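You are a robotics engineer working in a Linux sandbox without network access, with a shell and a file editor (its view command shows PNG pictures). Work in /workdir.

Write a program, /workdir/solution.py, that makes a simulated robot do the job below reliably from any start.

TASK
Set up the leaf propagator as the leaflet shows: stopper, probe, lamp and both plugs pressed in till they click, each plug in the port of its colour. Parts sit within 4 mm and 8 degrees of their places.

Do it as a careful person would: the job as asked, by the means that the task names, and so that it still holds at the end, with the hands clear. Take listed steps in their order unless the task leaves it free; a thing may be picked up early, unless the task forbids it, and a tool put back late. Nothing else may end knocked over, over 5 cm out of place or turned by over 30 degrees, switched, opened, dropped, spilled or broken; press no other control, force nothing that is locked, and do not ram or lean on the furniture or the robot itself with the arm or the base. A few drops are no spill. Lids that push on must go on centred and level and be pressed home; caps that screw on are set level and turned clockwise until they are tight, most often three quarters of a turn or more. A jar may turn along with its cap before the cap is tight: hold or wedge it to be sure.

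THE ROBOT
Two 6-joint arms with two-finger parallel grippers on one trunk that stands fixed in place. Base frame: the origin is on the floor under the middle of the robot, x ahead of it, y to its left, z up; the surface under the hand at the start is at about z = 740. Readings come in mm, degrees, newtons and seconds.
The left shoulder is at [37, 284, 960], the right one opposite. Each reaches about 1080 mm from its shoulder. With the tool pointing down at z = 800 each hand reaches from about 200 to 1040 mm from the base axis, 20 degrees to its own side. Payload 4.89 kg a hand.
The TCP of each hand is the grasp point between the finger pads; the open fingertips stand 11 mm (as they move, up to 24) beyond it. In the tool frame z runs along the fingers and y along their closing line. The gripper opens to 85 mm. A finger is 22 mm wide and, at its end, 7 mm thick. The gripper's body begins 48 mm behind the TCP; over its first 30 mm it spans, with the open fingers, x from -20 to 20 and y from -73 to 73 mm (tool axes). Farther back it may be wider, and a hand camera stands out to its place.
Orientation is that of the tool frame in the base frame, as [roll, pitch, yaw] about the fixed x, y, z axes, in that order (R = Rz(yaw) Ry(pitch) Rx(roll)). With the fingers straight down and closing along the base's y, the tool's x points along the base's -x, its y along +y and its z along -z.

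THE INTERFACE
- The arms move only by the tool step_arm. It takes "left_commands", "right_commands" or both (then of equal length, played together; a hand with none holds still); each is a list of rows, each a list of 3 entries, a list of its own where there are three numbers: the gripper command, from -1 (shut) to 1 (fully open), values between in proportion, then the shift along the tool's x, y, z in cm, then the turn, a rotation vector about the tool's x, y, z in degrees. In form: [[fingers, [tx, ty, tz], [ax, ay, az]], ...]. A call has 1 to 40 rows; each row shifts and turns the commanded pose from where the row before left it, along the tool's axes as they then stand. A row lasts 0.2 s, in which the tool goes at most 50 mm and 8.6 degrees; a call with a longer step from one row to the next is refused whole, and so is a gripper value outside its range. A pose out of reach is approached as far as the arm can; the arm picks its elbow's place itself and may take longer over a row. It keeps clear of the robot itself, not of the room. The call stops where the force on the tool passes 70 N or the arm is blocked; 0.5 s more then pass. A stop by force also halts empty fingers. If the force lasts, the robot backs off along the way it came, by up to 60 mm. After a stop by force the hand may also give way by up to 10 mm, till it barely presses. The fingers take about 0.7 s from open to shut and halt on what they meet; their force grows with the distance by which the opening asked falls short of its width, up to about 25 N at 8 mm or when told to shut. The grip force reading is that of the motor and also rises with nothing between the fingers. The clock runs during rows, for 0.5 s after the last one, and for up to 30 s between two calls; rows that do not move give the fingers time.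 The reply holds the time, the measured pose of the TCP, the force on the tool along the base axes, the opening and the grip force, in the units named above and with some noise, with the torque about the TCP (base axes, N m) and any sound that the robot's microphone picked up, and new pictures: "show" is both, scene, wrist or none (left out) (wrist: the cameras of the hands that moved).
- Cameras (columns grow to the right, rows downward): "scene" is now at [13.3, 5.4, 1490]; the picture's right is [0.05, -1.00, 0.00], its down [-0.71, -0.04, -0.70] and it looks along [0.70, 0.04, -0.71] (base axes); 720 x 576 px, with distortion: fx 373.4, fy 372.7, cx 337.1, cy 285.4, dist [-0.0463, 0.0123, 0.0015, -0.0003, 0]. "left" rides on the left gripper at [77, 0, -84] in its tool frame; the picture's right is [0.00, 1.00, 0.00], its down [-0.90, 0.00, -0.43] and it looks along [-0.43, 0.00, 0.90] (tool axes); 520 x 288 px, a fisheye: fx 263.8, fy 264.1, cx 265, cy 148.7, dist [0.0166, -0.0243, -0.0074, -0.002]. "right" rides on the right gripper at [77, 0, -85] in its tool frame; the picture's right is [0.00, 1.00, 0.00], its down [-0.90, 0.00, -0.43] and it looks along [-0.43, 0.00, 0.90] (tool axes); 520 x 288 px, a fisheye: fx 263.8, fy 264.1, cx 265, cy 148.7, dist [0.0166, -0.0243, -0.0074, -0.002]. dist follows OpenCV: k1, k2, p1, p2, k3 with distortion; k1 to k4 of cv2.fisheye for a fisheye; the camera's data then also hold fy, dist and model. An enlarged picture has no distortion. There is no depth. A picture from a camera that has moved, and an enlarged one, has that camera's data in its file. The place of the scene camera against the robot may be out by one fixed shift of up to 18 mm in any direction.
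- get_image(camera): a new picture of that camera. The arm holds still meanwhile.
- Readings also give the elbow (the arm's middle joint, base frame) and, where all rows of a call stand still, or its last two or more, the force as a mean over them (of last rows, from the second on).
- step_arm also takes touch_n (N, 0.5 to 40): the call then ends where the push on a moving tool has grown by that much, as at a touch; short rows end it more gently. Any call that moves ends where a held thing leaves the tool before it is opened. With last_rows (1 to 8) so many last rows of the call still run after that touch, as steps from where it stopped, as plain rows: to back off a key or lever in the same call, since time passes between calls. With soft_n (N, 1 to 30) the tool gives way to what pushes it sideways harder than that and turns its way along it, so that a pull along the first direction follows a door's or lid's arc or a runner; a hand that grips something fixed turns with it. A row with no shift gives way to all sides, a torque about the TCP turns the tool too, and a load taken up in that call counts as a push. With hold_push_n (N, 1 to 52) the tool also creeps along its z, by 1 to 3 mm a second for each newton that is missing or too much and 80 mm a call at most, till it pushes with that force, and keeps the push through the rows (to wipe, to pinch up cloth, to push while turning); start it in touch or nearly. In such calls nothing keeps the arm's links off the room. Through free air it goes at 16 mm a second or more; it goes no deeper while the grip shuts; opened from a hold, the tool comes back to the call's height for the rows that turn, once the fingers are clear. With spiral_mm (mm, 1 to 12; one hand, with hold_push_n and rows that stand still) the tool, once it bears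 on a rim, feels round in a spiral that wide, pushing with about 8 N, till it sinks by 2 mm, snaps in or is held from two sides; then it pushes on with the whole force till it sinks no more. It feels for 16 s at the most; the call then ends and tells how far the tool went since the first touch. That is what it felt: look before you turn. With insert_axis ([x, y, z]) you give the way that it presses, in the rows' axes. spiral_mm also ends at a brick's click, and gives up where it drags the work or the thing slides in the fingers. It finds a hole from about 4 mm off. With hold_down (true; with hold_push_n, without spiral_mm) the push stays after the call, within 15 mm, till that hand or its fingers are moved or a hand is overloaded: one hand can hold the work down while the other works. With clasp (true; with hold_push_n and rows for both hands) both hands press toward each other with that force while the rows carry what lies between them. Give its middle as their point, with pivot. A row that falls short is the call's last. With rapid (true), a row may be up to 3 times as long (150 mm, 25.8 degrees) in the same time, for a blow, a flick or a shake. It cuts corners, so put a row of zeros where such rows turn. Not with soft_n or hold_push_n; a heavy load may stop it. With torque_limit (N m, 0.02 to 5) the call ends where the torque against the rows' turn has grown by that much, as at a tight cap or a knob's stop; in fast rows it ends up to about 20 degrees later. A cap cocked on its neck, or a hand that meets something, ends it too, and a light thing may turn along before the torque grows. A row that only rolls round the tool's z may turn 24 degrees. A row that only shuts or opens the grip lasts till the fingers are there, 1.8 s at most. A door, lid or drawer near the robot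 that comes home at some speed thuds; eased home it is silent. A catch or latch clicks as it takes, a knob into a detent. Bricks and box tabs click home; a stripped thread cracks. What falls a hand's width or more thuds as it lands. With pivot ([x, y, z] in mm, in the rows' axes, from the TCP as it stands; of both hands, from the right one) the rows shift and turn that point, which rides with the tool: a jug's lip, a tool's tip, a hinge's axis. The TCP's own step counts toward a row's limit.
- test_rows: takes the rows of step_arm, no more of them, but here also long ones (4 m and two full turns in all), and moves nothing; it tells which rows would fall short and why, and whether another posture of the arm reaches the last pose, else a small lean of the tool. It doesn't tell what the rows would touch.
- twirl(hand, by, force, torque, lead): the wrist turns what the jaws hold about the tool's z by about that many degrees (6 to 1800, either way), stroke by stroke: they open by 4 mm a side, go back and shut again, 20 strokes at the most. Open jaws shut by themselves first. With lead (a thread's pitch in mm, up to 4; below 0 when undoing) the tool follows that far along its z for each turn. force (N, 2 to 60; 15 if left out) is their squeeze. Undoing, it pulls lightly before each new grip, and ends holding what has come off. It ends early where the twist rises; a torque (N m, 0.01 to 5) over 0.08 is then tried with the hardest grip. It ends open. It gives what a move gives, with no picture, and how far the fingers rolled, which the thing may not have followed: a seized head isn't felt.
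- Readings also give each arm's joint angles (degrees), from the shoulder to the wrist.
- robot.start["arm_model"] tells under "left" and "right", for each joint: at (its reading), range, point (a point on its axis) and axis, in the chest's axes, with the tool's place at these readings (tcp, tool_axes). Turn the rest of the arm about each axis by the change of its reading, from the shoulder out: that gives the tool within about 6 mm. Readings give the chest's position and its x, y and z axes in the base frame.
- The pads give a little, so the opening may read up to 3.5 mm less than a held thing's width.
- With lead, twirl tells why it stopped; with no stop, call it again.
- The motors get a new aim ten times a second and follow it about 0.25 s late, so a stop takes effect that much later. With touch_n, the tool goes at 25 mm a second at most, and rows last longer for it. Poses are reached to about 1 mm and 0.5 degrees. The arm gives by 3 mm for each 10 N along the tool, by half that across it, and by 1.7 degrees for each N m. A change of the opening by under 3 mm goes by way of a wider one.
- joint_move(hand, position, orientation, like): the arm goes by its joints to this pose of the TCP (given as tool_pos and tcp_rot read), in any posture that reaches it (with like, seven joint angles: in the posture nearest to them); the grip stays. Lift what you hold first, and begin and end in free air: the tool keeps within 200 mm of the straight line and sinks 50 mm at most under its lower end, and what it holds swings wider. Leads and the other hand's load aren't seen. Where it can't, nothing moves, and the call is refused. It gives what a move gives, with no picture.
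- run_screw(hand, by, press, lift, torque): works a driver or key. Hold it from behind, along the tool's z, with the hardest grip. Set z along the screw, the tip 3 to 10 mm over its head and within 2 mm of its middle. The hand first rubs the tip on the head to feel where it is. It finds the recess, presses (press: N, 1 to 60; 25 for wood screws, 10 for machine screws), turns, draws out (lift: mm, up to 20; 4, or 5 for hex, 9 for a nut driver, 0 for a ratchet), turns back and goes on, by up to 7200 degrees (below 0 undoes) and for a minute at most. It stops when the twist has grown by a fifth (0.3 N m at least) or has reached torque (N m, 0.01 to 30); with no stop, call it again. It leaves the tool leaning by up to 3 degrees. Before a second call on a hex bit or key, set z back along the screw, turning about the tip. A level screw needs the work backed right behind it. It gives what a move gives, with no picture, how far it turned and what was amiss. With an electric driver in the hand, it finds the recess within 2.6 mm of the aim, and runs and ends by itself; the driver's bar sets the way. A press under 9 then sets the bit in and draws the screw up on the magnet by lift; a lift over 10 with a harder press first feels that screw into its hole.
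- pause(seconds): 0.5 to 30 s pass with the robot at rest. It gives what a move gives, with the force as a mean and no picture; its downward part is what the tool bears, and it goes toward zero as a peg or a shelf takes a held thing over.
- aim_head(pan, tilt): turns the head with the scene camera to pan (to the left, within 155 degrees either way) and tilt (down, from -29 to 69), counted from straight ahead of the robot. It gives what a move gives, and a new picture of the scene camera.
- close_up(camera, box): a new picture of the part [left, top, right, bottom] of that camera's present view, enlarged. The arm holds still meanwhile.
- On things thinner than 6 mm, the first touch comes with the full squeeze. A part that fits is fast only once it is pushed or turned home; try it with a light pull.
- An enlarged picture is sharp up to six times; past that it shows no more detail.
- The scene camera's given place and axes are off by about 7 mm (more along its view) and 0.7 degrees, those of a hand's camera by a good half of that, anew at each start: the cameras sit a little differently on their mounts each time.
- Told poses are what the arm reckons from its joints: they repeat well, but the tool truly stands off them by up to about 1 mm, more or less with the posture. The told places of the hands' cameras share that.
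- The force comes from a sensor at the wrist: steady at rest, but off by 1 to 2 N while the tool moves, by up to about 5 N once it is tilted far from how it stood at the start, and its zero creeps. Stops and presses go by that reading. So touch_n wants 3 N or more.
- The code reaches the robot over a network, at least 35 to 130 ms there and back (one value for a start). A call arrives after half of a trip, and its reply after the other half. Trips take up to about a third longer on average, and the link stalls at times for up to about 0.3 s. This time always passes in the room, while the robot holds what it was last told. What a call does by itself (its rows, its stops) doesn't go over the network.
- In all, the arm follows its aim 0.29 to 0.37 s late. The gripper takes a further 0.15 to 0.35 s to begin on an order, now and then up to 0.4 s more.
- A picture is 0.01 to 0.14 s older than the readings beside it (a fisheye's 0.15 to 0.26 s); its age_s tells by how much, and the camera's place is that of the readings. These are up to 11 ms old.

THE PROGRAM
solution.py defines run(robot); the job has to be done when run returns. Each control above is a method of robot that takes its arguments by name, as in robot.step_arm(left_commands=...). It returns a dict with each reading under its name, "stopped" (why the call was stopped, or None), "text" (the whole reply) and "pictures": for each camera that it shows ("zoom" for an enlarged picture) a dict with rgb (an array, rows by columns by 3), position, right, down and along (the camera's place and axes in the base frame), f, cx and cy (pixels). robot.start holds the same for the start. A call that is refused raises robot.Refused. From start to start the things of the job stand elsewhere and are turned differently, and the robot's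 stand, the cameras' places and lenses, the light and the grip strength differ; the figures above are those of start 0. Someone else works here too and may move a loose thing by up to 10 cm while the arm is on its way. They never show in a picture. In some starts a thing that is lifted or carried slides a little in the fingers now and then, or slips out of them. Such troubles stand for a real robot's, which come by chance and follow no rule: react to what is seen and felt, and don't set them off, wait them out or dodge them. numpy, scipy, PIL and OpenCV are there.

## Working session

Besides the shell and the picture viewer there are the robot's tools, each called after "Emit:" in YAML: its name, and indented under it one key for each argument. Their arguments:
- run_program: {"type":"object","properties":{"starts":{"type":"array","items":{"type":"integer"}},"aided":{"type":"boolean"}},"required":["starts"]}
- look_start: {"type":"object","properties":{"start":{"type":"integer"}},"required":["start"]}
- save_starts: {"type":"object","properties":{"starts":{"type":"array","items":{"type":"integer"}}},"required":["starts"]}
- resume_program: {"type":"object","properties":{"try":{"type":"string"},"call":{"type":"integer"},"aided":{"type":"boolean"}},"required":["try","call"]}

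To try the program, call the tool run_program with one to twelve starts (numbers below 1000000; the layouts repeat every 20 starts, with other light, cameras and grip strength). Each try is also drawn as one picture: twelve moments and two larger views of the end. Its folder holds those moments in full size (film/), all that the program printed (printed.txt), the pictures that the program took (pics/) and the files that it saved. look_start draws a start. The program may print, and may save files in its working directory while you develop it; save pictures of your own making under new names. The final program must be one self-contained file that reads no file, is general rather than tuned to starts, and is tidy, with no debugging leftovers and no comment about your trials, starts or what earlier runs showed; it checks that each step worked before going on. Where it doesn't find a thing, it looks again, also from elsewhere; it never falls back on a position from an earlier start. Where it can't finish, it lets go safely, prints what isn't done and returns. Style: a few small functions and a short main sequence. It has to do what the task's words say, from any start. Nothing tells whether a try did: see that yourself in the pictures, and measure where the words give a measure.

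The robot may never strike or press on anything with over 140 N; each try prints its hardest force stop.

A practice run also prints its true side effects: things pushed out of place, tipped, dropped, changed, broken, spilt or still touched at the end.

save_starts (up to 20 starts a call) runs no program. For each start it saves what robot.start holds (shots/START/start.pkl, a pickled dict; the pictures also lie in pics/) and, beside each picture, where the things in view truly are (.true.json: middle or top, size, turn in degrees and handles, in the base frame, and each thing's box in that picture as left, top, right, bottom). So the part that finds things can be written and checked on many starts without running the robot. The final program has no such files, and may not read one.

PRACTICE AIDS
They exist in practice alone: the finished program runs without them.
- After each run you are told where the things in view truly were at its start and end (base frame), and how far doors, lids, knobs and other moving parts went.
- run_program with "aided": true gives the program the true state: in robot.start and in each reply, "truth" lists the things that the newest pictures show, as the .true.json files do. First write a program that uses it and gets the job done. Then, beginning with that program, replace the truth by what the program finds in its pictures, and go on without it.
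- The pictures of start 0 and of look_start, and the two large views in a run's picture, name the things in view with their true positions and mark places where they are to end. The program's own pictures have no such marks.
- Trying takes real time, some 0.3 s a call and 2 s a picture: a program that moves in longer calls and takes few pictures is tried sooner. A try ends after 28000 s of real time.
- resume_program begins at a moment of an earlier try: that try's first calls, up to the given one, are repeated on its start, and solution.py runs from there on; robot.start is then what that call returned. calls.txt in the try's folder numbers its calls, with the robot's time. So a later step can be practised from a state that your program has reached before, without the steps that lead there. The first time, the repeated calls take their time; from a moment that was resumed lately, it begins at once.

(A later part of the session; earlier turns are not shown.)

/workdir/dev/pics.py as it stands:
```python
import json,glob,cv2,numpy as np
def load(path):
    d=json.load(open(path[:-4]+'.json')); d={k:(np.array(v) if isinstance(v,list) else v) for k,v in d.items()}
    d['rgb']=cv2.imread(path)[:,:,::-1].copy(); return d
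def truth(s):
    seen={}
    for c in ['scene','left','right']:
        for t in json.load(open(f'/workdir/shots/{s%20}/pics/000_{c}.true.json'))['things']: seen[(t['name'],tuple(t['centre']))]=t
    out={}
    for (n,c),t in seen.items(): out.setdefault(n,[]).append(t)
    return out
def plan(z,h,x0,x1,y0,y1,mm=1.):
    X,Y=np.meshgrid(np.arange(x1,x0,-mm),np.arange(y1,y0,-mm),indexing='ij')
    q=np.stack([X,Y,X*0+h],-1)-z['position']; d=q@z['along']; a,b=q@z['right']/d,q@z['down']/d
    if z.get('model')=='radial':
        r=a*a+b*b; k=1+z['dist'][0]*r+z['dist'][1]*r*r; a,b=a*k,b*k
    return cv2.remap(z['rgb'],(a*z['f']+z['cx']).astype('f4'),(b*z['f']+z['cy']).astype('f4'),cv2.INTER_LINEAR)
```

```bash
cd /workdir/dev; cat e_bench.py
```

```text
# ---------------------------------------------------------------- the bench: what stands where, and ways through it

OVERVIEW = [([620, 270, TABLE], 400), ([680, -20, TABLE], 300), ([680, -380, TABLE], 400)]
SURE = 0.55


class Bench:
    def __init__(self, robot):
        self.link = Link(robot)
        self.arms = [Arm(self.link, side) for side in ("left", "right")]
        self.base, self.grid, self.dome, self.lamp = base_part(), grid_part(), dome_part(), lamp_part()
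        self.cells, self.furniture = [cell_part() for _ in HOLES], furniture()
        self.stopper = Peg("stopper", "red", 19, 16, [(9, 0), (9, 11)])
        self.probe = Peg("probe", "blue", 16, 32, [(9, 0), (9, 14), (3.5, 22)], lead=13)
        self.blue_plug, self.yellow_plug = (Peg(f"{colour} plug", colour, 14, 26, [(5, 0), (5, 13)], lead=12) for colour in ("blue", "yellow"))
        self.pegs = [self.stopper, self.probe, self.blue_plug, self.yellow_plug]
        self.things = [self.base, *self.furniture, self.grid, self.dome, self.lamp, *self.cells, *self.pegs]
        self.done, self.clicked = [], []

    def boxes(self, *but):
        """The boxes of all that stands on the bench."""
        but = (*but, *(arm.load for arm in self.arms))
        return [b for thing in self.things if thing.pose is not None and thing not in but for b in placed(thing.pose, thing.boxes)]

    def obstacles(self, arm, *but):
        other = next(other for other in self.arms if other is not arm)
        return self.boxes(*but) + [block(4000, 4000, 0, TABLE), *placed(pose(other.rest[:3, 3]), [block(220, 160, -20, 400)])]

    def floors(self, view, pixel, rise):
        """The heights of the things above which, by the rise, the pixel may show something."""
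        holders = [thing for thing in (self.base, self.furniture[0], self.dome) if thing.pose is not None]
        tops = [(corners([b])[:, 2].max(), b) for thing in holders for b in placed(thing.pose, thing.boxes)]
        return sorted({round(top) for top, b in tops if distance(view.on_level(pixel, top + rise) - rise * UP, [b])[0] < 10})

    def by_nearness(self, point):
        return sorted(self.arms, key=lambda arm: np.linalg.norm(arm.shoulder - point))

    def travel(self, arm, goal):
        """Takes the hand to the goal by the shortest clear way: straight, over things or round them on the near side."""
        for other in self.arms:
            if other is not arm and gap(other.pose, other.rest) > 20:
                self.travel(other, other.rest)
        here, obstacles, load = arm.pose, self.obstacles(arm), arm.load
        cloud = skin(gripper(arm.width) + (placed(arm.held, load.boxes) if load else []))
        rises = (0,) if load is self.probe else (0, 30, 70, 120, 180, 260)
        routes = [[goal]] + [[shift(-back, 0, max(here[2, 3], goal[2, 3]) + rise - T[2, 3]) @ T for T, back in zip((here, goal), backs)] + [goal]
                             for rise in rises for backs in product((0, 100, 200, 300), repeat=2)]
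        lengths = [sum(map(gap, [here] + route, route)) / 100 for route in routes]
        least, best = np.inf, None
        for length, route in sorted(zip(lengths, routes), key=lambda item: item[0]):
            if length < least:
                poses = [T for A, B in zip([here] + route, route) for T in arm.path(A, B, 25) if gap(T, here) > 1 or T is goal]
                cost = length + arm.crowding(poses, cloud, obstacles)
                least, best = min((least, best), (cost, route), key=lambda item: item[0])
        if best is None:
            raise Trouble(f"no clear way for the {arm.side} hand")
        for T in best:
            if gap(T, arm.pose) > 1 or T is goal:
                arm.reach(T)

    def viewpoints(self, arm, centre, ranges, but=None, roll=0):
        """Poses of the hand from which its camera sees the centre, the best first."""
        obstacles, covers, cloud, found = self.obstacles(arm), self.boxes(but, self.dome), skin(gripper(OPEN)), []
        marks = centre + np.array([(20 * a, 20 * b, 0) for a, b in SIDES + ((0, 0),)])
        for yaw, lean, away in product(range(0, 360, 20), (0, 20, -20), ranges):
            T = pose(centre) @ turn("z", yaw) @ DOWN @ turn("y", lean) @ pose(-away * MOUNT[:3, 2] - MOUNT[:3, 3])
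            cost = 20 * arm.crowding([T], cloud, obstacles) + abs(arm.roll(T) - roll) / 60 + abs(lean) / 30 + away / 200
            if cost < np.inf:
                found.append((cost + 6 * hidden((T @ MOUNT)[:3, 3], marks, covers).mean(), T))
        return [T for _, T in sorted(found, key=lambda item: item[0])]

    def visit(self, centre, ranges, but=None, roll=0, arms=None):
        """Brings a hand's camera to see the centre and returns that arm."""
        for arm in arms or self.by_nearness(centre):
            for T in self.viewpoints(arm, centre, ranges, but, roll)[:3]:
                with suppress(Trouble):
                    self.travel(arm, T)
                    return arm
        raise Trouble("no hand can get a view")

    def overview(self):
        for arm in self.arms:
            self.travel(arm, arm.rest)
        return self.link.overview(OVERVIEW)

    def candidates(self, part, views):
        """The poses that the part may have in the views and that nothing else has, the likeliest first."""
        covers = self.boxes(part)
        found = [guess for view in views for guess in part.guesses(view.behind(covers), self, 5 if part in self.cells else 1)]
        return [T for score, T in sorted(found, key=lambda item: -item[0]) if score > 0.2 and not self.taken(part, T)]

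    def taken(self, part, T):
        twins = [other for other in (self.cells if part in self.cells else []) if other is not part and other.pose is not None]
        return any(gap(T, other.pose) < 30 for other in twins)

    def recognise(self, part, view, known=(), least=SURE):
        """Sets the part's pose to the one that fits the view best; tells whether any does."""
        fits = [part.settle(view.behind(self.boxes(part)), T) for T in [*known, *self.candidates(part, [view])[:3]]]
        T, share = max([item for item in fits if not self.taken(part, item[0])], key=lambda item: item[1], default=(None, 0))
        if share >= least:
            part.pose = T
        return share >= least

    def check(self, arm, part):
        """Looks at the part from where the hand is, closely and if need be more widely; tells whether it is there."""
        if self.recognise(part, arm.look(part.middle, part.size + 20), [part.pose]):
            return True
        return (self.recognise(part, arm.look(part.middle, part.size + 120), least=0.3)
                and self.recognise(part, arm.look(part.middle, part.size + 20), [part.pose]))

    def traces(self, part):
        """Poses at which to look for the part: the last known one, then what wider and wider looks suggest."""
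        near = next(thing.middle for thing in (part, self.furniture[0], self.base) if thing.pose is not None)
        if part.pose is not None:
            yield part.pose
        sweep = [self.base.pose[:3, 3] + [x, y, 0] for x, y in product((170, -20, -210), (-460, -230, 0, 230, 460))]
        for k, centre in enumerate([near] + sorted(sweep, key=lambda spot: np.linalg.norm(spot - near))):
            with suppress(Trouble):
                yield from self.candidates(part, [self.visit(centre, (340, 420), part).look(centre, 190)])[:2]
            if k == 0:
                yield from self.candidates(part, self.overview())[:2]

    def find(self, part):
        """Finds the part's pose with a hand's camera."""
        for T in self.traces(part):
            part.pose = T
            with suppress(Trouble):
                if self.check(self.visit(part.middle, (190 + part.size, 260 + part.size), part), part):
                    return
        part.pose = None
        raise Trouble(f"the {part.name} is nowhere to be seen")

    def correct_head(self, true, views=()):
        """Moves all that the head has seen so that the base comes to its true pose."""
        change = true @ inv(self.base.pose)
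        self.link.correction = change @ self.link.correction
        for seen in [*views, *(thing for thing in self.things if thing.pose is not None)]:
            seen.pose = change @ seen.pose

    def survey(self):
        """Finds roughly where everything stands, with the head's camera."""
        for arm in self.arms:
            arm.reach(arm.rest)
        views = self.overview()
        guesses = [(score, T, view) for view in views for score, T in self.base.guesses(view, self)]
        score, T, view = max(guesses, key=lambda item: item[0] * item[2].f)
        if score < 0.5:
            raise Trouble("the base is nowhere to be seen")
        T = self.base.pose = fit(view, self.base.shapes, T, [15, 15, 15, 0.5, 0.5, 5], 10)[0]
        self.correct_head(shift(*T[:2, 3], TABLE) @ turn("z", heading(T[:, 0])), views)
        for thing in self.things[1:]:
            thing.pose = next(iter(self.candidates(thing, views)), None)

    def calibrate(self, arm):
        """Finds how the camera sits on the hand, from its own fingers and from the base as seen from three sides."""
        centre, sights = apply(self.base.pose, DECK * UP), []
        for roll in (-65, 0, 65):
            view = self.visit(centre, (330,), self.base, roll * arm.sign, [arm]).look(centre, 200)
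            sights.append((view.behind(self.boxes(self.base)), arm.pose))
        base = max((self.base.guesses(view, self)[0] for view, _ in sights), key=lambda item: item[0])[1]
        fingers_only = copy(view)
        fingers_only.covers = []
        for reach, extra in ((12, []), (2.5, [(fingers_only, OPEN_PADS, lambda x: inv(arm.mount @ nudge(x[:6])))])):
            x, shares = align([(view, self.base.shapes, lambda x, T=T: inv(T @ arm.mount @ nudge(x[:6])) @ base @ nudge(x[6:]))
                               for view, T in sights] + extra, [5, 5, 5, 0.6, 0.6, 0.6, 10, 10, 0.5, 0.02, 0.02, 3], reach)
            arm.mount, base = arm.mount @ nudge(x[:6]), base @ nudge(x[6:])
        if min(shares) < 0.5:
            raise Trouble(f"the {arm.side} camera does not show the base and the fingers clearly")
        self.correct_head(base)
```

```bash
cd /workdir/dev; cat f_job.py debug.py build.sh rep.py lib.py
```

```text
# ---------------------------------------------------------------- the job

def opening_for(part):
    return min(part.width + 20, OPEN)


def plan(bench, part, goal):
    """The arm, the part's pose in its hand and the part's turn in its place that leave the most room."""
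    wide, narrow = skin(gripper(opening_for(part))), skin(gripper(part.width + 9))
    for arm in bench.by_nearness(part.middle):
        obstacles, covers, plans = bench.obstacles(arm, part), bench.boxes(part), []
        for tips in part.holds():
            held = inv(tips @ shift(z=-tip(part.width)))
            grasp = part.pose @ inv(held)
            hover = grasp @ shift(z=-80)
            cost = arm.crowding([grasp, grasp @ shift(z=-30), hover, shift(z=part.depth + 30) @ grasp], wide, obstacles)
            cost += angle(grasp[:3, 2], -UP) / 20 + 3 * hidden((hover @ MOUNT)[:3, 3], part.middle[None], covers)[0]
            for spin in part.spins() if cost < np.inf else ():
                target = goal @ turn("z", spin)
                T = target @ inv(held)
                twist = Rotation.from_matrix(target[:3, :3] @ part.pose[:3, :3].T).magnitude()
                plans.append((cost + arm.crowding([T, T @ shift(z=-50), shift(z=part.depth + 30) @ T], narrow, obstacles) + twist / 2
                              + (abs(arm.roll(grasp)) + abs(arm.roll(T)) + 2 * abs(arm.roll(T) - arm.roll(grasp))) / 300
                              + angle(T[:3, 2], -UP) / 20, held, spin))
        cost, held, spin = min(plans, key=lambda item: item[0], default=(np.inf, None, None))
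        if cost < np.inf:
            return arm, held, spin
    raise Trouble(f"no way to take the {part.name}")


def pick(bench, part, goal):
    """Takes the part and lifts it; returns the arm and the turn that the part is to have in its place."""
    for _ in range(4):
        arm, held, spin = plan(bench, part, goal)
        before = part.pose
        bench.travel(arm, part.pose @ inv(held) @ shift(z=-80))
        arm.grip(max(opening_for(part), 60))
        if not bench.check(arm, part):
            raise Trouble(f"the {part.name} is gone")
        part.pose = nearest_turn(part, before)
        if np.abs(corners(placed(part.pose, part.boxes)) - corners(placed(before, part.boxes))).max() < 8:
            break
    else:
        raise Trouble(f"the {part.name} does not keep still")
    grasp = part.pose @ inv(held)
    arm.opening = opening_for(part)
    arm.reach(grasp @ shift(z=-60))
    arm.grip(arm.opening)
    arm.reach(grasp, 10, touch_n=6)
    arm.grip(0)
    if not part.width - 5 < arm.width < part.width + 2.5:
        raise Trouble(f"the fingers did not close on the {part.name}")
    arm.load, arm.held = part, held
    arm.reach(shift(z=part.depth + 30) @ arm.pose, 8)
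    return arm, spin


def nearest_turn(part, before):
    """The part's pose, with its like sides swapped so that it is nearest to what it was."""
    turns = [part.pose @ turn("z", spin) for spin in (range(360) if isinstance(part, Peg) and not part.lead else range(0, 360, part.period[1]))]
    return max(turns, key=lambda T: T[:3, 0] @ before[:3, 0])


def take_aim(bench, arm, holder, seat):
    """Looks at how the part sits in the fingers, and at the thing that it is to go into."""
    part = arm.load
    mouth, middle = apply(holder.pose @ seat, part.depth * UP * (not part.clicks)), apply(arm.pose @ arm.held @ inv(part.pose), part.middle)
    view = arm.look((mouth + middle) / 2, part.size + 35)
    T, share = fit(view, part.shapes, arm.pose @ arm.held, [2, 0.5, 2, 0.5, 3, 0.5], 4, inv(arm.held) @ shift(z=tip(part.width) - 10))
    if share < 0.4:
        raise Trouble(f"the {part.name} is not in the fingers as it should be")
    arm.held = inv(arm.pose) @ T
    view = view.behind(bench.boxes(holder) + placed(arm.pose @ arm.held, part.boxes))
    T, share = fit(view, holder.shapes, holder.pose, [1.5, 1.5, 0.3, 0.1, 0.1, 0.5], 2.5)
    if share > 0.4:
        holder.pose = T


def place(bench, arm, holder, seat):
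    """Puts the held part into its seat on the holder and lets go."""
    part = arm.load

    def over(height):
        return shift(z=height) @ holder.pose @ seat @ inv(arm.held)

    bench.travel(arm, over(part.depth + 30))
    arm.reach(over(part.depth + 15))
    take_aim(bench, arm, holder, seat)
    arm.reach(over(part.depth + 5), 10)
    arm.go(over(-3), 2, touch_n=4)
    if part.clicks or arm.pose[2, 3] > over(2)[2, 3]:
        arm.step([STILL] * 5, hold_push_n=25 if part.clicks else 8, spiral_mm=4, insert_axis=(-arm.pose[2, :3]).tolist())
        if "click" in bench.link.state["text"]:
            bench.clicked.append(part)
    let_go(arm)


def let_go(arm):
    """Opens the fingers a little and draws the hand back."""
    if arm.load:
        arm.load.pose = arm.pose @ arm.held
    arm.load = None
    arm.grip(min(arm.width + 12, OPEN))
    arm.go(arm.pose @ shift(z=-50), 10)
    arm.grip(OPEN)


def in_place(bench, part, goal):
    tilt, twist = angle(part.pose[:3, 2], UP), min(angle((goal @ turn("z", spin))[:3, 0], part.pose[:3, 0]) for spin in part.spins())
    return gap(part.pose, goal) < 3 and tilt < 4 and (twist < 4 or isinstance(part, Peg)) and (part in bench.clicked or not part.clicks)


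def install(bench, part, holder, seat):
    """Puts a part in its place, and tries again until it is seen to be there."""
    for _ in range(3):
        try:
            bench.find(part)
            if in_place(bench, part, holder.pose @ seat):
                bench.done.append(part)
                return
            arm, spin = pick(bench, part, holder.pose @ seat)
            place(bench, arm, holder, seat @ turn("z", spin))
        except Trouble as trouble:
            print(f"{part.name}: {trouble}")
            for arm in bench.arms:
                if gap(arm.pose, arm.rest) > 20:
                    let_go(arm)
    raise Trouble(f"the {part.name} could not be put in its place")


def steps(bench):
    """Each part, the thing that it goes on and its seat there, in the leaflet's order."""
    return [(bench.grid, bench.base, shift(*WELL, FLOOR)),
            *((cell, bench.grid, shift(*hole)) for cell, hole in zip(bench.cells, HOLES)),
            (bench.dome, bench.base, shift(*WELL, LEDGE)),
            (bench.stopper, bench.dome, shift(-40, 0, VENT)),
            (bench.probe, bench.dome, shift(40, 0, VENT)),
            (bench.lamp, bench.base, shift(*SOCKET, DECK)),
            (bench.blue_plug, bench.base, shift(*BLUE_PORT, DECK)),
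            (bench.yellow_plug, bench.base, shift(*YELLOW_PORT, DECK))]


def run(robot):
    bench = Bench(robot)
    try:
        bench.survey()
        for arm in reversed(bench.arms):
            bench.calibrate(arm)
            for part in [bench.lamp, *bench.pegs] * (arm.side == "right"):
                with suppress(Trouble):
                    bench.find(part)
        for step in steps(bench):
            install(bench, *step)
        for arm in bench.arms:
            bench.travel(arm, arm.rest)
    except Trouble as trouble:
        print(f"Stopped: {trouble}")
    print("Not done:", ", ".join(part.name for part, *_ in steps(bench) if part not in bench.done) or "nothing")


# ================= dev only
import time as _t, pickle as _p, sys as _s, traceback as _tb
np.set_printoptions(precision=1,suppress=True,linewidth=200)
_N={'grid':'cell grid','cell':'leaf cutting cell','dome':'clear dome','lamp':'grow lamp','stopper':'vent stopper','probe':'blue probe','base':'propagator base'}
_S=dict(n=0,t0=_t.time(),k=0,bench=None,truth=[],view=None)
def _log(*a): print(f"[{_S['n']} {_t.time()-_S['t0']:.0f}s]",*a,flush=True)
_call=Link.call
def call(self,name,**k):
    r=_call(self,name,**k); _S['n']+=1
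    if name=='close_up' and r.get('truth'): _S['truth']=r['truth']['things'] if isinstance(r['truth'],dict) else r['truth']
    if name=='step_arm':
        side='left' if 'left_commands' in k else 'right'; opt={a:(np.round(b,2) if a=='insert_axis' else b) for a,b in k.items() if 'commands' not in a}
        extra=[l for l in r['text'].split('\n') if not l.startswith(('left_','right_','time_s','chest','head pan','truth'))]
        if opt or r['stopped'] or extra or len(k[side+'_commands'])==1:
            _log(side,len(k[side+'_commands']),opt or '',np.array(r[side+'_tool_pos']),'F',np.array(r[side+'_contact_force']),'w',r[side+'_grip_width'],'|',' '.join(extra)[:330])
    return r
Link.call=call
def _pic(tag,view,items):
    im=view.rgb[:,:,::-1].astype(np.uint8).copy()
    for T,shapes,v in items:
        C=inv(view.pose)@T
        for u,w in view.pixels(C,outline(v,C,shapes)[0]): cv2.circle(im,(int(u*16),int(w*16)),14,(255,0,255),-1,cv2.LINE_AA,4)
    cv2.putText(im,f"{_S['n']} {tag}",(4,16),0,.55,(0,255,255),2); cv2.imwrite(f"d{_S['n']:03d}.jpg",im)
def _dump(view,**k):
    _p.dump(dict(rgb=view.rgb.astype(np.uint8),f=view.f,cx=view.middle[0],cy=view.middle[1],pose=view.pose,centre=view.centre,radius=view.radius,covers=view.covers,truth=_S['truth'],
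      poses=[t.pose for t in _S['bench'].things],arms=[(a.pose,a.mount,a.width,a.held,a.load and _S['bench'].things.index(a.load)) for a in _S['bench'].arms],**k),open(f"v{_S['n']:03d}.pkl",'wb'))
def _err(part,T):
    ts=[t for t in _S['truth'] if t['name']==_N.get(part.name,part.name)]
    if not ts or T is None: return ''
    m=apply(T@inv(part.pose),part.middle); t=min(ts,key=lambda t:np.linalg.norm(m-t['centre']))
    return f"true {t['centre']} yaw {t.get('yaw')} tilt {t.get('tilt')} err {m-t['centre']}"
def _show(T): return f"{T[:3,3]} yaw {heading(T[:,0]):.1f} tilt {angle(T[:3,2],UP):.1f}"
_rec=Bench.recognise
def recognise(self,part,view,*a,**k):
    _dump(view,part=self.things.index(part)); ok=_rec(self,part,view,*a,**k); v=view.behind(self.boxes(part))
    share=align([(v,part.shapes,lambda x:inv(v.pose)@part.pose)],[1],.6)[1][0] if part.pose is not None else 0
    _log('see',part.name,ok,f'{share:.2f}',_show(part.pose),_err(part,part.pose)); _pic(f'{part.name} {ok} {share:.2f}',view,[(part.pose,part.shapes,v)]); return ok
Bench.recognise=recognise
_look=Arm.look
def look(self,*a): _S['view']=_look(self,*a); return _S['view']
Arm.look=look
_aim=take_aim
def take_aim(bench,arm,holder,seat):
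    h,P=arm.held,holder.pose; part=arm.load
    try: _aim(bench,arm,holder,seat)
    finally:
        v=_S['view']; _dump(v,part=bench.things.index(part),held0=h,holder=bench.things.index(holder),holder0=P); d=arm.held@inv(h); T=arm.pose@arm.held
        share=align([(v,part.shapes,lambda x:inv(v.pose)@T)],[1],.6)[1][0]
        _log('aim',part.name,f'{share:.2f}','held moved',arm.held[:3,3]-h[:3,3],Rotation.from_matrix(d[:3,:3]).as_rotvec(degrees=True),'holder moved',holder.pose[:3,3]-P[:3,3],_err(part,T),'| holder',_err(holder,holder.pose))
        _pic('aim '+part.name,v,[(T,part.shapes,v),(holder.pose,holder.shapes,v.behind(bench.boxes(holder)+placed(T,part.boxes)))])
_plan=plan
def plan(bench,part,goal):
    r=_plan(bench,part,goal); arm,held=r[:2]; g=part.pose@inv(held)
    _log('plan',part.name,arm.side,f'roll {arm.roll(g):.0f} lean {angle(g[:3,2],-UP):.0f}',r[2:]); return r
_cal=Bench.calibrate
def calibrate(self,arm): _cal(self,arm); _log('calibrated',arm.side,(inv(MOUNT)@arm.mount)[:3,3],_show(self.base.pose),_err(self.base,self.base.pose))
Bench.calibrate=calibrate
_init=Bench.__init__
def __init__(self,robot): _init(self,robot); _S['bench']=self
Bench.__init__=__init__
_run=run
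def run(robot):
    _S.update(n=0,t0=_t.time())
    try: _run(robot)
    except Exception: _tb.print_exc(file=_s.stdout)
    _log('end')
#!/bin/bash
cd /workdir/dev
if [ "$1" = final ]; then cat [a-z]_*.py > ../solution.py; else cat [a-z]_*.py debug.py $1 > ../solution.py; fi
python -m py_compile ../solution.py && wc -l ../solution.py
def rep(f,*pairs):
    s=open('/workdir/dev/'+f).read()
    for a,b in zip(pairs[::2],pairs[1::2]):
        assert s.count(a)==1,(f,s.count(a),a)
        s=s.replace(a,b)
    open('/workdir/dev/'+f,'w').write(s)
def between(f,a,b,new):
    s=open('/workdir/dev/'+f).read()
    i=s.index(a); j=s.index(b,i+1) if b else len(s)
    open('/workdir/dev/'+f,'w').write(s[:i]+new+s[j:])
import os,sys,pickle,glob,json
for _f in sorted(glob.glob('/workdir/dev/[a-z]_*.py')): exec(compile(open(_f).read(),_f,'exec'))
from sheet import sheet
from scipy.optimize import least_squares
import pics
np.set_printoptions(precision=2,suppress=True,linewidth=200)
def draw(view,T,shapes,im=None,col=(255,0,255),k=1):
    if im is None: im=cv2.resize(view.rgb[:,:,::-1].astype(np.uint8),None,fx=k,fy=k,interpolation=cv2.INTER_CUBIC)
    C=inv(view.pose)@T
    for u,v in (view.pixels(C,outline(view,C,shapes)[0])+.5)*k-.5: cv2.circle(im,(int(u*16),int(v*16)),14,col,-1,cv2.LINE_AA,4)
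    return im
def six(T): return np.r_[T[:3,3],Rotation.from_matrix(T[:3,:3]).as_rotvec(degrees=True)]
MOUNT0=shift(77,0,-84.5)@turn('y',-25.5)@turn('z',90)
def measure(make,p0,prior={},reaches=(4,3,2,1.2,.8),out='/tmp/a.png',cols=3,show=None):
    """make(q) -> list of (view, pose in camera, shapes)"""
    names=list(p0); p=np.array([p0[k] for k in names],float); pi=p.copy(); w=np.array([1/prior.get(k,10) for k in names])
    Q=lambda p:type('Q',(),dict(zip(names,p)))
    def sd(v,C,c,uv):
        px=v.pixels(C,c); h=px[cv2.convexHull(px.astype('f4'),returnPoints=False)[:,0]]; e=unit(np.roll(h,-1,0)-h)[:,::-1]*[1,-1]
        return ((uv[:,None]-h)*e).sum(2).max(1)
    for reach in reaches:
        ms=[]
        for v,C,shapes in make(Q(p)):
            pts,n,uv,ok,sc=edges(v,C,shapes,reach); px=v.pixels(C,pts)
            own=np.argmin([abs(sd(v,C,c,px)) for c,_ in shapes],0) if len(px) else np.zeros(0)
            ms.append([uv[ok&(own==k)] for k in range(len(shapes))])
        f=lambda p:np.concatenate([sd(v,C,c,uv) for (v,C,shapes),m in zip(make(Q(p)),ms) for (c,_),uv in zip(shapes,m)]+[(p-pi)*w])
        r=least_squares(f,p,loss='cauchy',f_scale=max(reach/2,.6),max_nfev=15); p=r.x
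    print({k:round(float(a),2) for k,a in zip(names,p)},'med',round(np.median(abs(r.fun)),2))
    ims=[draw(v,v.pose@C,shapes) for v,C,shapes in make(Q(p))]
    sheet([ims[i] for i in show] if show else ims,out,cols)
    return Q(p)
def padshapes(w=85.2):
    return [(np.array([[a*(10.75-i),s*(w/2+b),z] for a in(-1,1) for b in(0,7) for i,z in((2.8,10.2),(0,7.4),(0,-27))]),'any') for s in(-1,1)]
def calib(ds,t):
    vs=[View(d,covers=placed(d['tool'],gripper(85)[:-1])) for d in ds]; ps=[View(d) for d in ds]
    for v,d in zip(vs,ds): v.told=v.pose=d['tool']@MOUNT0
    B0=shift(t[0],t[1],740)@turn('z',-90)
    M=MOUNT0; B=B0
    for reach,pp in((12,[]),(2.5,ps)):
        x,sh=align([(v,BASE_SHAPES,lambda x,d=d:inv(d['tool']@M@nudge(x[:6]))@B@nudge(x[6:])) for v,d in zip(vs,ds)]+[(p,padshapes(),lambda x:inv(M@nudge(x[:6]))) for p in pp],[5,5,5,.6,.6,.6,5,5,.3,.02,.02,1],reach)
        M=M@nudge(x[:6]); B=B@nudge(x[6:])
    return M,six(inv(B0)@B),sh
def hand(d,M):
    v=View(d,covers=placed(d['tool'],gripper(d.get('width') or 85)[:-1])); v.pose=d['tool']@M; return v
class Rob:
    def __init__(s,k=0): s.start=pickle.load(open(f'/workdir/shots/{k}/start.pkl','rb'))
def load(run,n):
    f=glob.glob(f'/workdir/runs/{run}*/v{n:03d}.pkl')[0]; d=pickle.load(open(f,'rb'))
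    v=View(d,d['pose'],d['centre'],d['radius'],d['covers']); b=Bench(Rob())
    for t,T in zip(b.things,d['poses']): t.pose=T
    for a,(T,m,w,h,k) in zip(b.arms,d['arms']):
        a.mount,a.held,a.load=m,h,(b.things[k] if k else None)
        b.link.state={**b.link.state,a.side+'_tool_pos':T[:3,3],a.side+'_tcp_rot':Rotation.from_matrix(T[:3,:3]).as_euler('xyz',degrees=True),a.side+'_grip_width':w}
    return v,b,b.things[d['part']],d
def show(T): return f"{T[:3,3]} yaw {heading(T[:,0]):.1f} tilt {angle(T[:3,2],UP):.1f}"
```

View /workdir/start0/pics/000_scene.png

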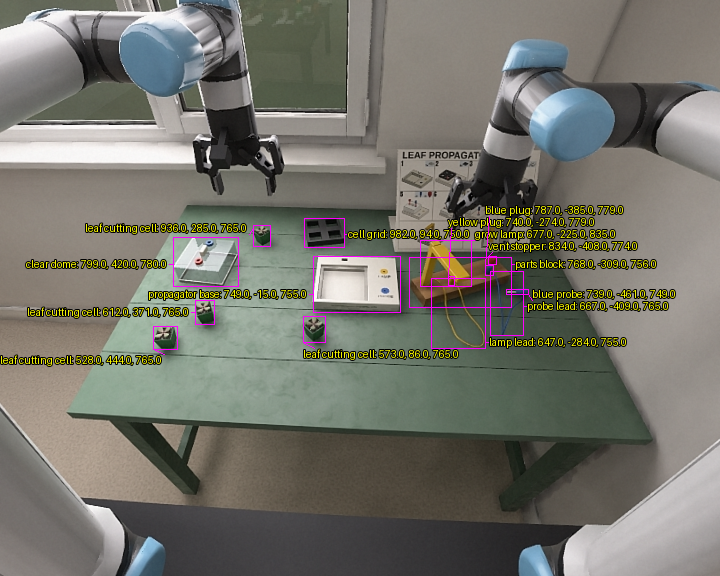

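```bash
cd /workdir; ls runs; ls runs/011*; cat dev/t6.py dev/t5.py; sed 's/[a-z]* joints allow a turn[^]]*\]//' runs/011*/printed.txt | cut -c1-250
```

```text
002_start1
003_start8
005_start8
006_start0
006_start1
006_start2
006_start3
006_start4
006_start5
006_start6
006_start7
006_start8
006_start9
007_start12
008_start12
009_start12
010_start10
010_start11
010_start13
010_start14
010_start15
010_start16
010_start17
010_start18
010_start19
010_start32
010_start6
011_start13
012_start13
calls.txt
d020.jpg
d022.jpg
d024.jpg
d030.jpg
d032.jpg
d034.jpg
d044.jpg
d046.jpg
d048.jpg
d051.jpg
d053.jpg
d055.jpg
d061.jpg
d063.jpg
d065.jpg
d071.jpg
d073.jpg
d081.jpg
d083.jpg
d091.jpg
d093.jpg
d095.jpg
d099.jpg
d101.jpg
d113.jpg
d116.jpg
d119.jpg
d122.jpg
d135.jpg
d139.jpg
d150.jpg
d158.jpg
d161.jpg
d165.jpg
d169.jpg
film
film.png
pics
printed.txt
solution.py
v020.pkl
v022.pkl
v024.pkl
v030.pkl
v032.pkl
v034.pkl
v044.pkl
v046.pkl
v048.pkl
v051.pkl
v053.pkl
v055.pkl
v061.pkl
v063.pkl
v065.pkl
v071.pkl
v073.pkl
v081.pkl
v083.pkl
v091.pkl
v093.pkl
v095.pkl
v099.pkl
v101.pkl
v113.pkl
v116.pkl
v119.pkl
v122.pkl
v135.pkl
v139.pkl
v150.pkl
v158.pkl
v161.pkl
v165.pkl
v169.pkl
from lib import *
ims=[]
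for n in (24,44,61):
    v,b,p,d=load('011',n); v=v.behind(b.boxes(p))
    T=shift(732,-151.5,772)@turn('z',-94)@turn('x',2.2)
    ims+=[draw(v,T,p.shapes),cv2.cvtColor((v.colours['yellow']*255).astype('u1'),cv2.COLOR_GRAY2BGR)]
    T2,s=p.settle(v,T); print(show(T2),s); im=draw(v,T2,p.shapes)
    pts,nn,uv,ok,sc=edges(v,inv(v.pose)@T2,p.shapes,3)
    for u in uv[ok]: cv2.circle(im,tuple(u.astype(int)),1,(0,255,0),-1)
    ims.append(im)
sheet(ims,'/tmp/a.png',3,480)
from lib import *
import time
for n in (20,22,24,30,32,44,46,51,53,61,63,71,93,95):
    v,b,p,d=load('011',n); t=time.time(); ok=b.recognise(p,v,[p.pose]); print(n,ok,show(p.pose),round(p.settle(v.behind(b.boxes(p)),p.pose)[1],2),f'{time.time()-t:.1f}s')
v,b,p,d=load('011',113); v=v.behind(b.boxes(p))
measure(lambda q:[(v,inv(v.pose)@shift(q.x,q.y,772),[(solid(disc(q.d0,0),disc(q.d,q.l-q.c),disc(q.d-2*q.c,q.l)),'red'),(disc(q.d-2*q.c,q.l),'any')])],dict(x=726.5,y=-381,d0=19,d=19,l=16,c=1),out='/tmp/1.png',cols=1)
ims=['/tmp/1.png']
for n,c in((119,'blue'),(122,'yellow')):
    v,b,p,d=load('011',n); b.recognise(p,v,[p.pose])
    measure(lambda q:[(v,inv(v.pose)@shift(q.x,q.y,772),[(solid(disc(q.d,0),disc(q.d,q.l-q.c),disc(q.d-2*q.c,q.l)),c),(disc(q.d-2*q.c,q.l),'any')])],dict(x=p.pose[0,3],y=p.pose[1,3],d=14,l=26,c=1),out=f'/tmp/{n}.png',cols=1,reaches=(1,.6)); ims.append(f'/tmp/{n}.png')
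sheet(ims,'/tmp/a.png',3)
[1 2s] left 6  [ 560.1  359.7 1190. ] F [-0.5 -0.3 -0.8] w 85.2 | 
[2 3s] right 5  [ 559.5 -359.9 1190. ] F [-0.1 -0.1 -1.1] w 85.2 | 
[3 4s] left 2  [ 560.   359.7 1189.9] F [ 0.1 -0.3 -0.6] w 85.2 | 
[4 5s] right 2  [ 560.9 -360.  1189.7] F [ 0.   0.1 -0.7] w 85.2 | 
[9 49s] right 13  [552.3  86.3 984.7] F [-0.2  0.1 -1.1] w 85.2 | 
[12 55s] right 11  [542.4  21.1 983. ] F [0.3 0.1 0.4] w 85.2 | 
[15 60s] right 11  [590.9 -21.  983. ] F [-0.1  0.5 -1.3] w 85.2 | 
[17 64s] calibrated right [-2.2  2.9 -3.6] [598.3  36.1 739.9] yaw -89.8 tilt 0.0 true [598.0, 35.0, 755.0] yaw -90.0 tilt 0 err [ 0.3  1.1 -0.1]
[18 68s] right 10  [ 604.8 -164.5 1021.2] F [ 0.6  0.2 -1.3] w 85.2 | 
[20 71s] see lamp False 0.07 [ 593.8 -146.8  771.9] yaw 89.8 tilt 0.0 true [670.0, -147.0, 835.0] yaw -94.0 tilt 2 err [-16.7   0.    1.4]
[22 74s] see lamp True 0.43 [ 728.5 -150.   772.4] yaw -91.0 tilt 1.1 true [670.0, -147.0, 835.0] yaw -94.0 tilt 2 err [-2.2 -2.3  0.7]
[24 77s] see lamp False 0.30 [ 728.5 -150.   772.4] yaw -91.0 tilt 1.1 true [670.0, -147.0, 835.0] yaw -94.0 tilt 2 err [-2.2 -2.3  0.7]
[25 79s] right 2  [ 588.7 -170.8 1058.8] F [-0.5  0.2 -0.6] w 85.2 | 
[28 84s] right 3  [ 619.8 -169.6 1021.3] F [-0.1  1.   0.1] w 85.2 | 
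[30 86s] see lamp False 0.03 [ 727.5 -155.   772. ] yaw -93.0 tilt 0.0 true [670.0, -147.0, 835.0] yaw -94.0 tilt 2 err [-1.9 -4.8  1.5]
[32 89s] see lamp True 0.38 [ 726.3 -150.5  772.6] yaw -92.0 tilt 0.8 true [670.0, -147.0, 835.0] yaw -94.0 tilt 2 err [-3.6 -2.2  1.7]
[34 92s] see lamp False 0.35 [ 726.3 -150.5  772.6] yaw -92.0 tilt 0.8 true [670.0, -147.0, 835.0] yaw -94.0 tilt 2 err [-3.6 -2.2  1.7]
[35 94s] right 7  [ 558.4 -359.5 1190. ] F [-0.6  0.4 -0.5] w 85.2 | 
[36 95s] left 2  [ 560.1  359.7 1189.9] F [ 0.1 -0.2 -0.1] w 85.2 | 
[37 97s] right 2  [ 560.3 -359.7 1189.7] F [-0.3  0.8 -0.6] w 85.2 | 
[42 111s] right 7  [ 603.1 -164.2 1021.7] F [ 0.2  0.5 -0.3] w 85.2 | 
[44 114s] see lamp False 0.06 [ 591.9 -146.6  772. ] yaw 90.0 tilt 0.0 true [670.0, -147.0, 835.0] yaw -94.0 tilt 2 err [-18.6   0.4   1.5]
[46 117s] see lamp True 0.31 [ 726.5 -149.   772.3] yaw -85.0 tilt 0.7 true [670.0, -147.0, 835.0] yaw -94.0 tilt 2 err [-3.2 -6.6  1.4]
[48 120s] see lamp False 0.17 [ 726.5 -149.   772.3] yaw -85.0 tilt 0.7 true [670.0, -147.0, 835.0] yaw -94.0 tilt 2 err [-3.2 -6.6  1.4]
[49 122s] right 2  [ 606.5 -166.4 1022.2] F [ 0.   0.  -0.8] w 85.2 | 
[51 125s] see lamp False 0.06 [ 594.9 -148.4  772. ] yaw 90.0 tilt 0.0 true [670.0, -147.0, 835.0] yaw -94.0 tilt 2 err [-15.6  -1.4   1.5]
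[53 128s] see lamp True 0.33 [ 725.  -147.7  772.6] yaw -82.3 tilt 0.1 true [670.0, -147.0, 835.0] yaw -94.0 tilt 2 err [-4.  -8.4  2.1]
[55 131s] see lamp False 0.15 [ 725.  -147.7  772.6] yaw -82.3 tilt 0.1 true [670.0, -147.0, 835.0] yaw -94.0 tilt 2 err [-4.  -8.4  2.1]
[56 133s] right 4  [ 509.3 -194.5  962. ] F [ 1.1  0.4 -0.7] w 85.2 | 
[59 139s] right 4  [ 582.4 -171.3 1021.3] F [-0.1  0.7 -0.7] w 85.2 | 
[61 143s] see lamp False 0.02 [ 574.8 -172.7  772. ] yaw 108.0 tilt 0.0 true [670.0, -147.0, 835.0] yaw -94.0 tilt 2 err [-38.6  -7.3   1.5]
[63 148s] see lamp True 0.47 [ 727.3 -148.5  773.2] yaw -89.8 tilt 1.2 true [670.0, -147.0, 835.0] yaw -94.0 tilt 2 err [-3.3 -2.6  1.7]
[65 152s] see lamp False 0.28 [ 727.3 -148.5  773.2] yaw -89.8 tilt 1.2 true [670.0, -147.0, 835.0] yaw -94.0 tilt 2 err [-3.3 -2.6  1.7]
[66 155s] right 6  [ 779.  -194.5  972.4] F [-0.1  0.  -1.1] w 85.2 | 
[69 161s] right 7  [ 671.1 -173.4 1021.6] F [ 0.4 -0.1 -0.6] w 85.2 | 
[71 164s] see lamp False 0.03 [ 662.3 -140.4  772. ] yaw 75.0 tilt 0.0 true [670.0, -147.0, 835.0] yaw -94.0 tilt 2 err [49.7 -8.8  1.5]
[73 168s] see lamp False 0.05 [ 662.3 -140.4  772. ] yaw 75.0 tilt 0.0 true [670.0, -147.0, 835.0] yaw -94.0 tilt 2 err [49.7 -8.8  1.5]
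[74 171s] right 8  [ 559.6 -360.1 1189. ] F [ 0.2  0.3 -0.3] w 85.2 | 
[75 174s] left 10  [514.2  60.3 962. ] F [-0.6  0.5  0.3] w 85.2 | 
[78 180s] left 10  [ 561.   359.9 1190.1] F [-0.5 -0.2 -0.5] w 85.2 | 
[79 183s] right 10  [ 523.   -30.1 1022.7] F [ 0.2  0.2 -0.2] w 85.2 | 
[81 186s] see lamp False 0.00 [527.5  27.1 772. ] yaw 48.0 tilt 0.0 true [670.0, -147.0, 835.0] yaw -94.0 tilt 2 err [-98.3 134.3   1.5]
[83 190s] see lamp False 0.00 [527.5  27.1 772. ] yaw 48.0 tilt 0.0 true [670.0, -147.0, 835.0] yaw -94.0 tilt 2 err [-98.3 134.3   1.5]
[84 194s] right 10  [ 560.9 -359.4 1191.1] F [-0.2  0.9  0.2] w 85.2 | 
[85 197s] left 10  [702.4  59.7 962.6] F [-0.1  0.4 -0.3] w 85.2 | 
[88 204s] left 10  [ 561.1  359.4 1191.2] F [ 0.3 -0.3 -0.2] w 85.2 | 
[89 207s] right 10  [ 624.6  -34.2 1020.5] F [ 0.5  0.3 -0.8] w 85.2 | 
[91 210s] see lamp False 0.00 [630.2  25.4 772. ] yaw 45.0 tilt 0.0 true [670.0, -147.0, 835.0] yaw -94.0 tilt 2 err [  2.2 130.3   1.5]
[93 214s] see lamp True 0.76 [ 734.4 -152.4  769.9] yaw -94.0 tilt 2.9 true [670.0, -147.0, 835.0] yaw -94.0 tilt 2 err [ 1.9 -0.9 -3.7]
[95 219s] see lamp True 0.77 [ 734.4 -152.3  769.7] yaw -93.9 tilt 2.9 true [670.0, -147.0, 835.0] yaw -94.0 tilt 2 err [ 1.9 -0.9 -3.8]
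[96 223s] right 10  [ 559.3 -361.1 1189.7] F [-0.5  1.  -0.3] w 85.2 | 
[97 226s] left 10  [807.1 365.2 923.2] F [-0.3  0.  -0.4] w 85.2 | 
[99 228s] see stopper False 0.12 [818.7 361.1 819.8] yaw -88.9 tilt 88.3 true [726.0, -382.0, 774.0] yaw -94.0 tilt 0 err [ 92.7 745.6  45.9]
[101 231s] see stopper False 0.11 [818.7 361.1 819.8] yaw -88.9 tilt 88.3 true [726.0, -382.0, 774.0] yaw -94.0 tilt 0 err [ 92.7 745.6  45.9]
[102 233s] left 4  [ 750.2  363.9 1042.8] F [-0.2 -0.6 -0.7] w 85.2 | 
[105 237s] left 7  [ 559.2  359.8 1190.5] F [ 0.2  0.1 -0.3] w 85.2 | 
[106 238s] right 2  [ 560.4 -359.8 1189.6] F [ 0.4  0.5 -0.5] w 85.2 | 
[111 248s] right 9  [ 708.4 -373.1  884. ] F [-0.4  0.3  0.6] w 85.2 | 
[113 251s] see stopper True 0.92 [ 727.3 -381.6  771. ] yaw 0.2 tilt 7.9 true [726.0, -382.0, 774.0] yaw -94.0 tilt 0 err [ 1.   0.5 -0.5]
[114 254s] right 4  [ 597.9 -371.2  859.5] F [0.  0.8 0. ] w 85.2 | 
[116 257s] see probe True 0.84 [ 633.4 -370.7  749.5] yaw 7.8 tilt 77.5 true [629.0, -372.0, 748.0] yaw -97.0 tilt 78 err [-0.4  0.7  2.6]
[117 260s] right 4  [ 682.1 -339.2  885.4] F [ 0.3  0.6 -1. ] w 85.2 | 
[119 262s] see blue plug True 0.97 [ 694.9 -339.   772.5] yaw -180.0 tilt 1.7 true [695.0, -340.0, 779.0] yaw -89.0 tilt 0 err [-0.3  1.  -0. ]
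[120 265s] right 7  [ 680.5 -251.1  948.8] F [ 0.7 -0.2 -0.6] w 85.2 | 
[122 268s] see yellow plug True 0.93 [ 704.1 -218.9  772.3] yaw 175.0 tilt 1.4 true [704.0, -220.0, 779.0] yaw -94.0 tilt 0 err [-0.   1.  -0.2]
[123 271s] right 8  [ 559.8 -359.1 1190.3] F [ 0.3  0.3 -0.7] w 85.2 | 
[124 274s] left 13  [549.5  -5.9 983.4] F [-0.3  0.2 -0.1] w 85.2 | 
[127 279s] left 11  [537.5  58.5 983.3] F [-0.4 -0.3 -0.4] w 85.2 | 
[130 285s] left 11  [586.5 100.1 983.1] F [-0.4 -0.7 -0.2] w 85.2 | 
[132 292s] calibrated left [ 0.1 -1.   0.1] [598.1  36.3 739.1] yaw -90.0 tilt 0.0 true [598.0, 35.0, 755.0] yaw -90.0 tilt 0 err [ 0.1  1.3 -0.9]
[133 299s] left 13  [632.8 228.9 911.7] F [-0.1 -0.8 -0.5] w 85.2 | 
[135 302s] see grid True 1.00 [677.4 231.4 739.5] yaw 86.2 tilt 0.4 true [678.0, 230.0, 750.0] yaw 176.0 tilt 0 err [-0.5  1.4 -0.5]
[135 303s] plan grid left roll -1 lean 15 (180,)
[136 306s] left 4  [673.6 231.2 845.8] F [-1.5  0.  -0.3] w 85.2 | 
[137 308s] left 1  [673.7 231.2 845.9] F [-1.   0.1 -0.3] w 60.4 | 
[139 311s] see grid True 1.00 [677.8 231.2 739.4] yaw 86.2 tilt 0.5 true [678.0, 230.0, 750.0] yaw 176.0 tilt 0 err [-0.2  1.1 -0.6]
[140 313s] left 2  [668.9 231.1 827.5] F [-0.9  0.1  0.2] w 43.2 | 
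[141 314s] left 1  [668.9 231.2 827.5] F [-0.5 -0.2 -0.1] w 43.2 | 
[142 318s] left 8 {'touch_n': 6} [653.6 232.2 769.4] F [-0.1  0.2  0.2] w 43.2 | 
[143 320s] left 1  [653.7 232.3 769.3] F [-0.3  0.7  1.1] w 23.6 | 
[144 324s] left 7  [653.6 232.1 815.4] F [-1.   0.1 -0.7] w 23.6 | 
[145 326s] left 2  [653.2 232.5 858.3] F [-0.7  0.3 -0.9] w 23.6 | 
[146 329s] left 6  [559.6  71.8 858.1] F [-0.8  0.4 -1. ] w 23.6 | 
[147 331s] left 2  [559.8  71.4 829. ] F [-0.8 -0.1 -0.5] w 23.6 | 
[148 333s] left 2  [559.7  71.6 813.3] F [-1.  -0.4 -0.3] w 23.6 | 
[150 336s] aim grid 0.92 held moved [ 0.1  0.1 -0.2] [ 0.2 -0.2  0.2] holder moved [ 0.1 -0.3  0.7] true [584.0, 71.0, 794.0] yaw 180.0 tilt 1 err [0.5 0.7 0. ] | holder true [598.0, 35.0, 755.0] yaw -90.0 tilt 0 err [ 0.3  1.  -0.3]
[151 337s] left 2  [559.9  71.5 803.9] F [-0.9 -0.3 -0.2] w 23.6 | 
[152 342s] left 13 {'touch_n': 4} [560.   70.6 781.4] F [-0.6 -0.2  0.8] w 23.6 |  stopped in row 13 (left hand): the force on the tool changed by as much as was asked; the commanded pose now lies on the row's line, as far along as the tool got
[153 344s] left 1  [560.   70.5 781.5] F [-0.7 -0.3  0.6] w 35.6 | 
[154 346s] left 6  [572.6  70.7 829.2] F [-0.8 -0.3 -0.1] w 35.6 | 
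[155 348s] left 1  [572.9  70.4 830.2] F [-0.6 -0.1 -0.5] w 85.2 | 
[156 351s] left 6  [547.   84.4 923.3] F [-0.6 -0.1 -0.2] w 85.2 | 
[158 354s] see grid True 1.00 [584.3  71.2 751.6] yaw 89.9 tilt 0.4 true [584.0, 70.0, 762.0] yaw 180.0 tilt 0 err [ 0.3  1.2 -0.4]
[159 356s] left 9  [376.4 370.3 882.9] F [-0.8  0.3 -0.1] w 85.2 | 
[161 359s] see cell True 1.00 [354.8 359.5 740.4] yaw 77.9 tilt 0.1 true [355.0, 359.0, 765.0] yaw 168.0 tilt 0 err [-0.2  0.4 -0.6]
[161 360s] plan cell right roll -18 lean 0 (0,)
[162 363s] left 9  [ 559.7  360.  1190.2] F [-0.1  0.2 -0.2] w 85.2 | 
cell: no clear way for the right hand
[163 368s] left 9  [375.9 368.1 884. ] F [-0.6  0.1  0.8] w 85.2 | 
[165 370s] see cell True 0.99 [354.8 359.4 740.3] yaw 77.9 tilt 0.2 true [355.0, 359.0, 765.0] yaw 168.0 tilt 0 err [-0.1  0.4 -0.7]
[165 371s] plan cell right roll -18 lean 0 (0,)
[166 374s] left 9  [ 559.4  360.5 1190.4] F [-0.4  0.  -0.7] w 85.2 | 
cell: no clear way for the right hand
[167 380s] left 9  [375.6 366.  883.6] F [-0.5 -0.1  0. ] w 85.2 | 
[169 383s] see cell True 0.99 [354.9 359.5 740.6] yaw 78.0 tilt 0.3 true [355.0, 359.0, 765.0] yaw 168.0 tilt 0 err [ 0.   0.6 -0.4]
[169 384s] plan cell right roll -18 lean 0 (0,)
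[170 387s] left 9  [ 561.1  360.  1190.1] F [-0.6  0.  -0.3] w 85.2 | 
cell: no clear way for the right hand
Stopped: the cell could not be put in its place
Not done: cell, cell, cell, cell, dome, stopper, probe, lamp, blue plug, yellow plug
[170 389s] end
```

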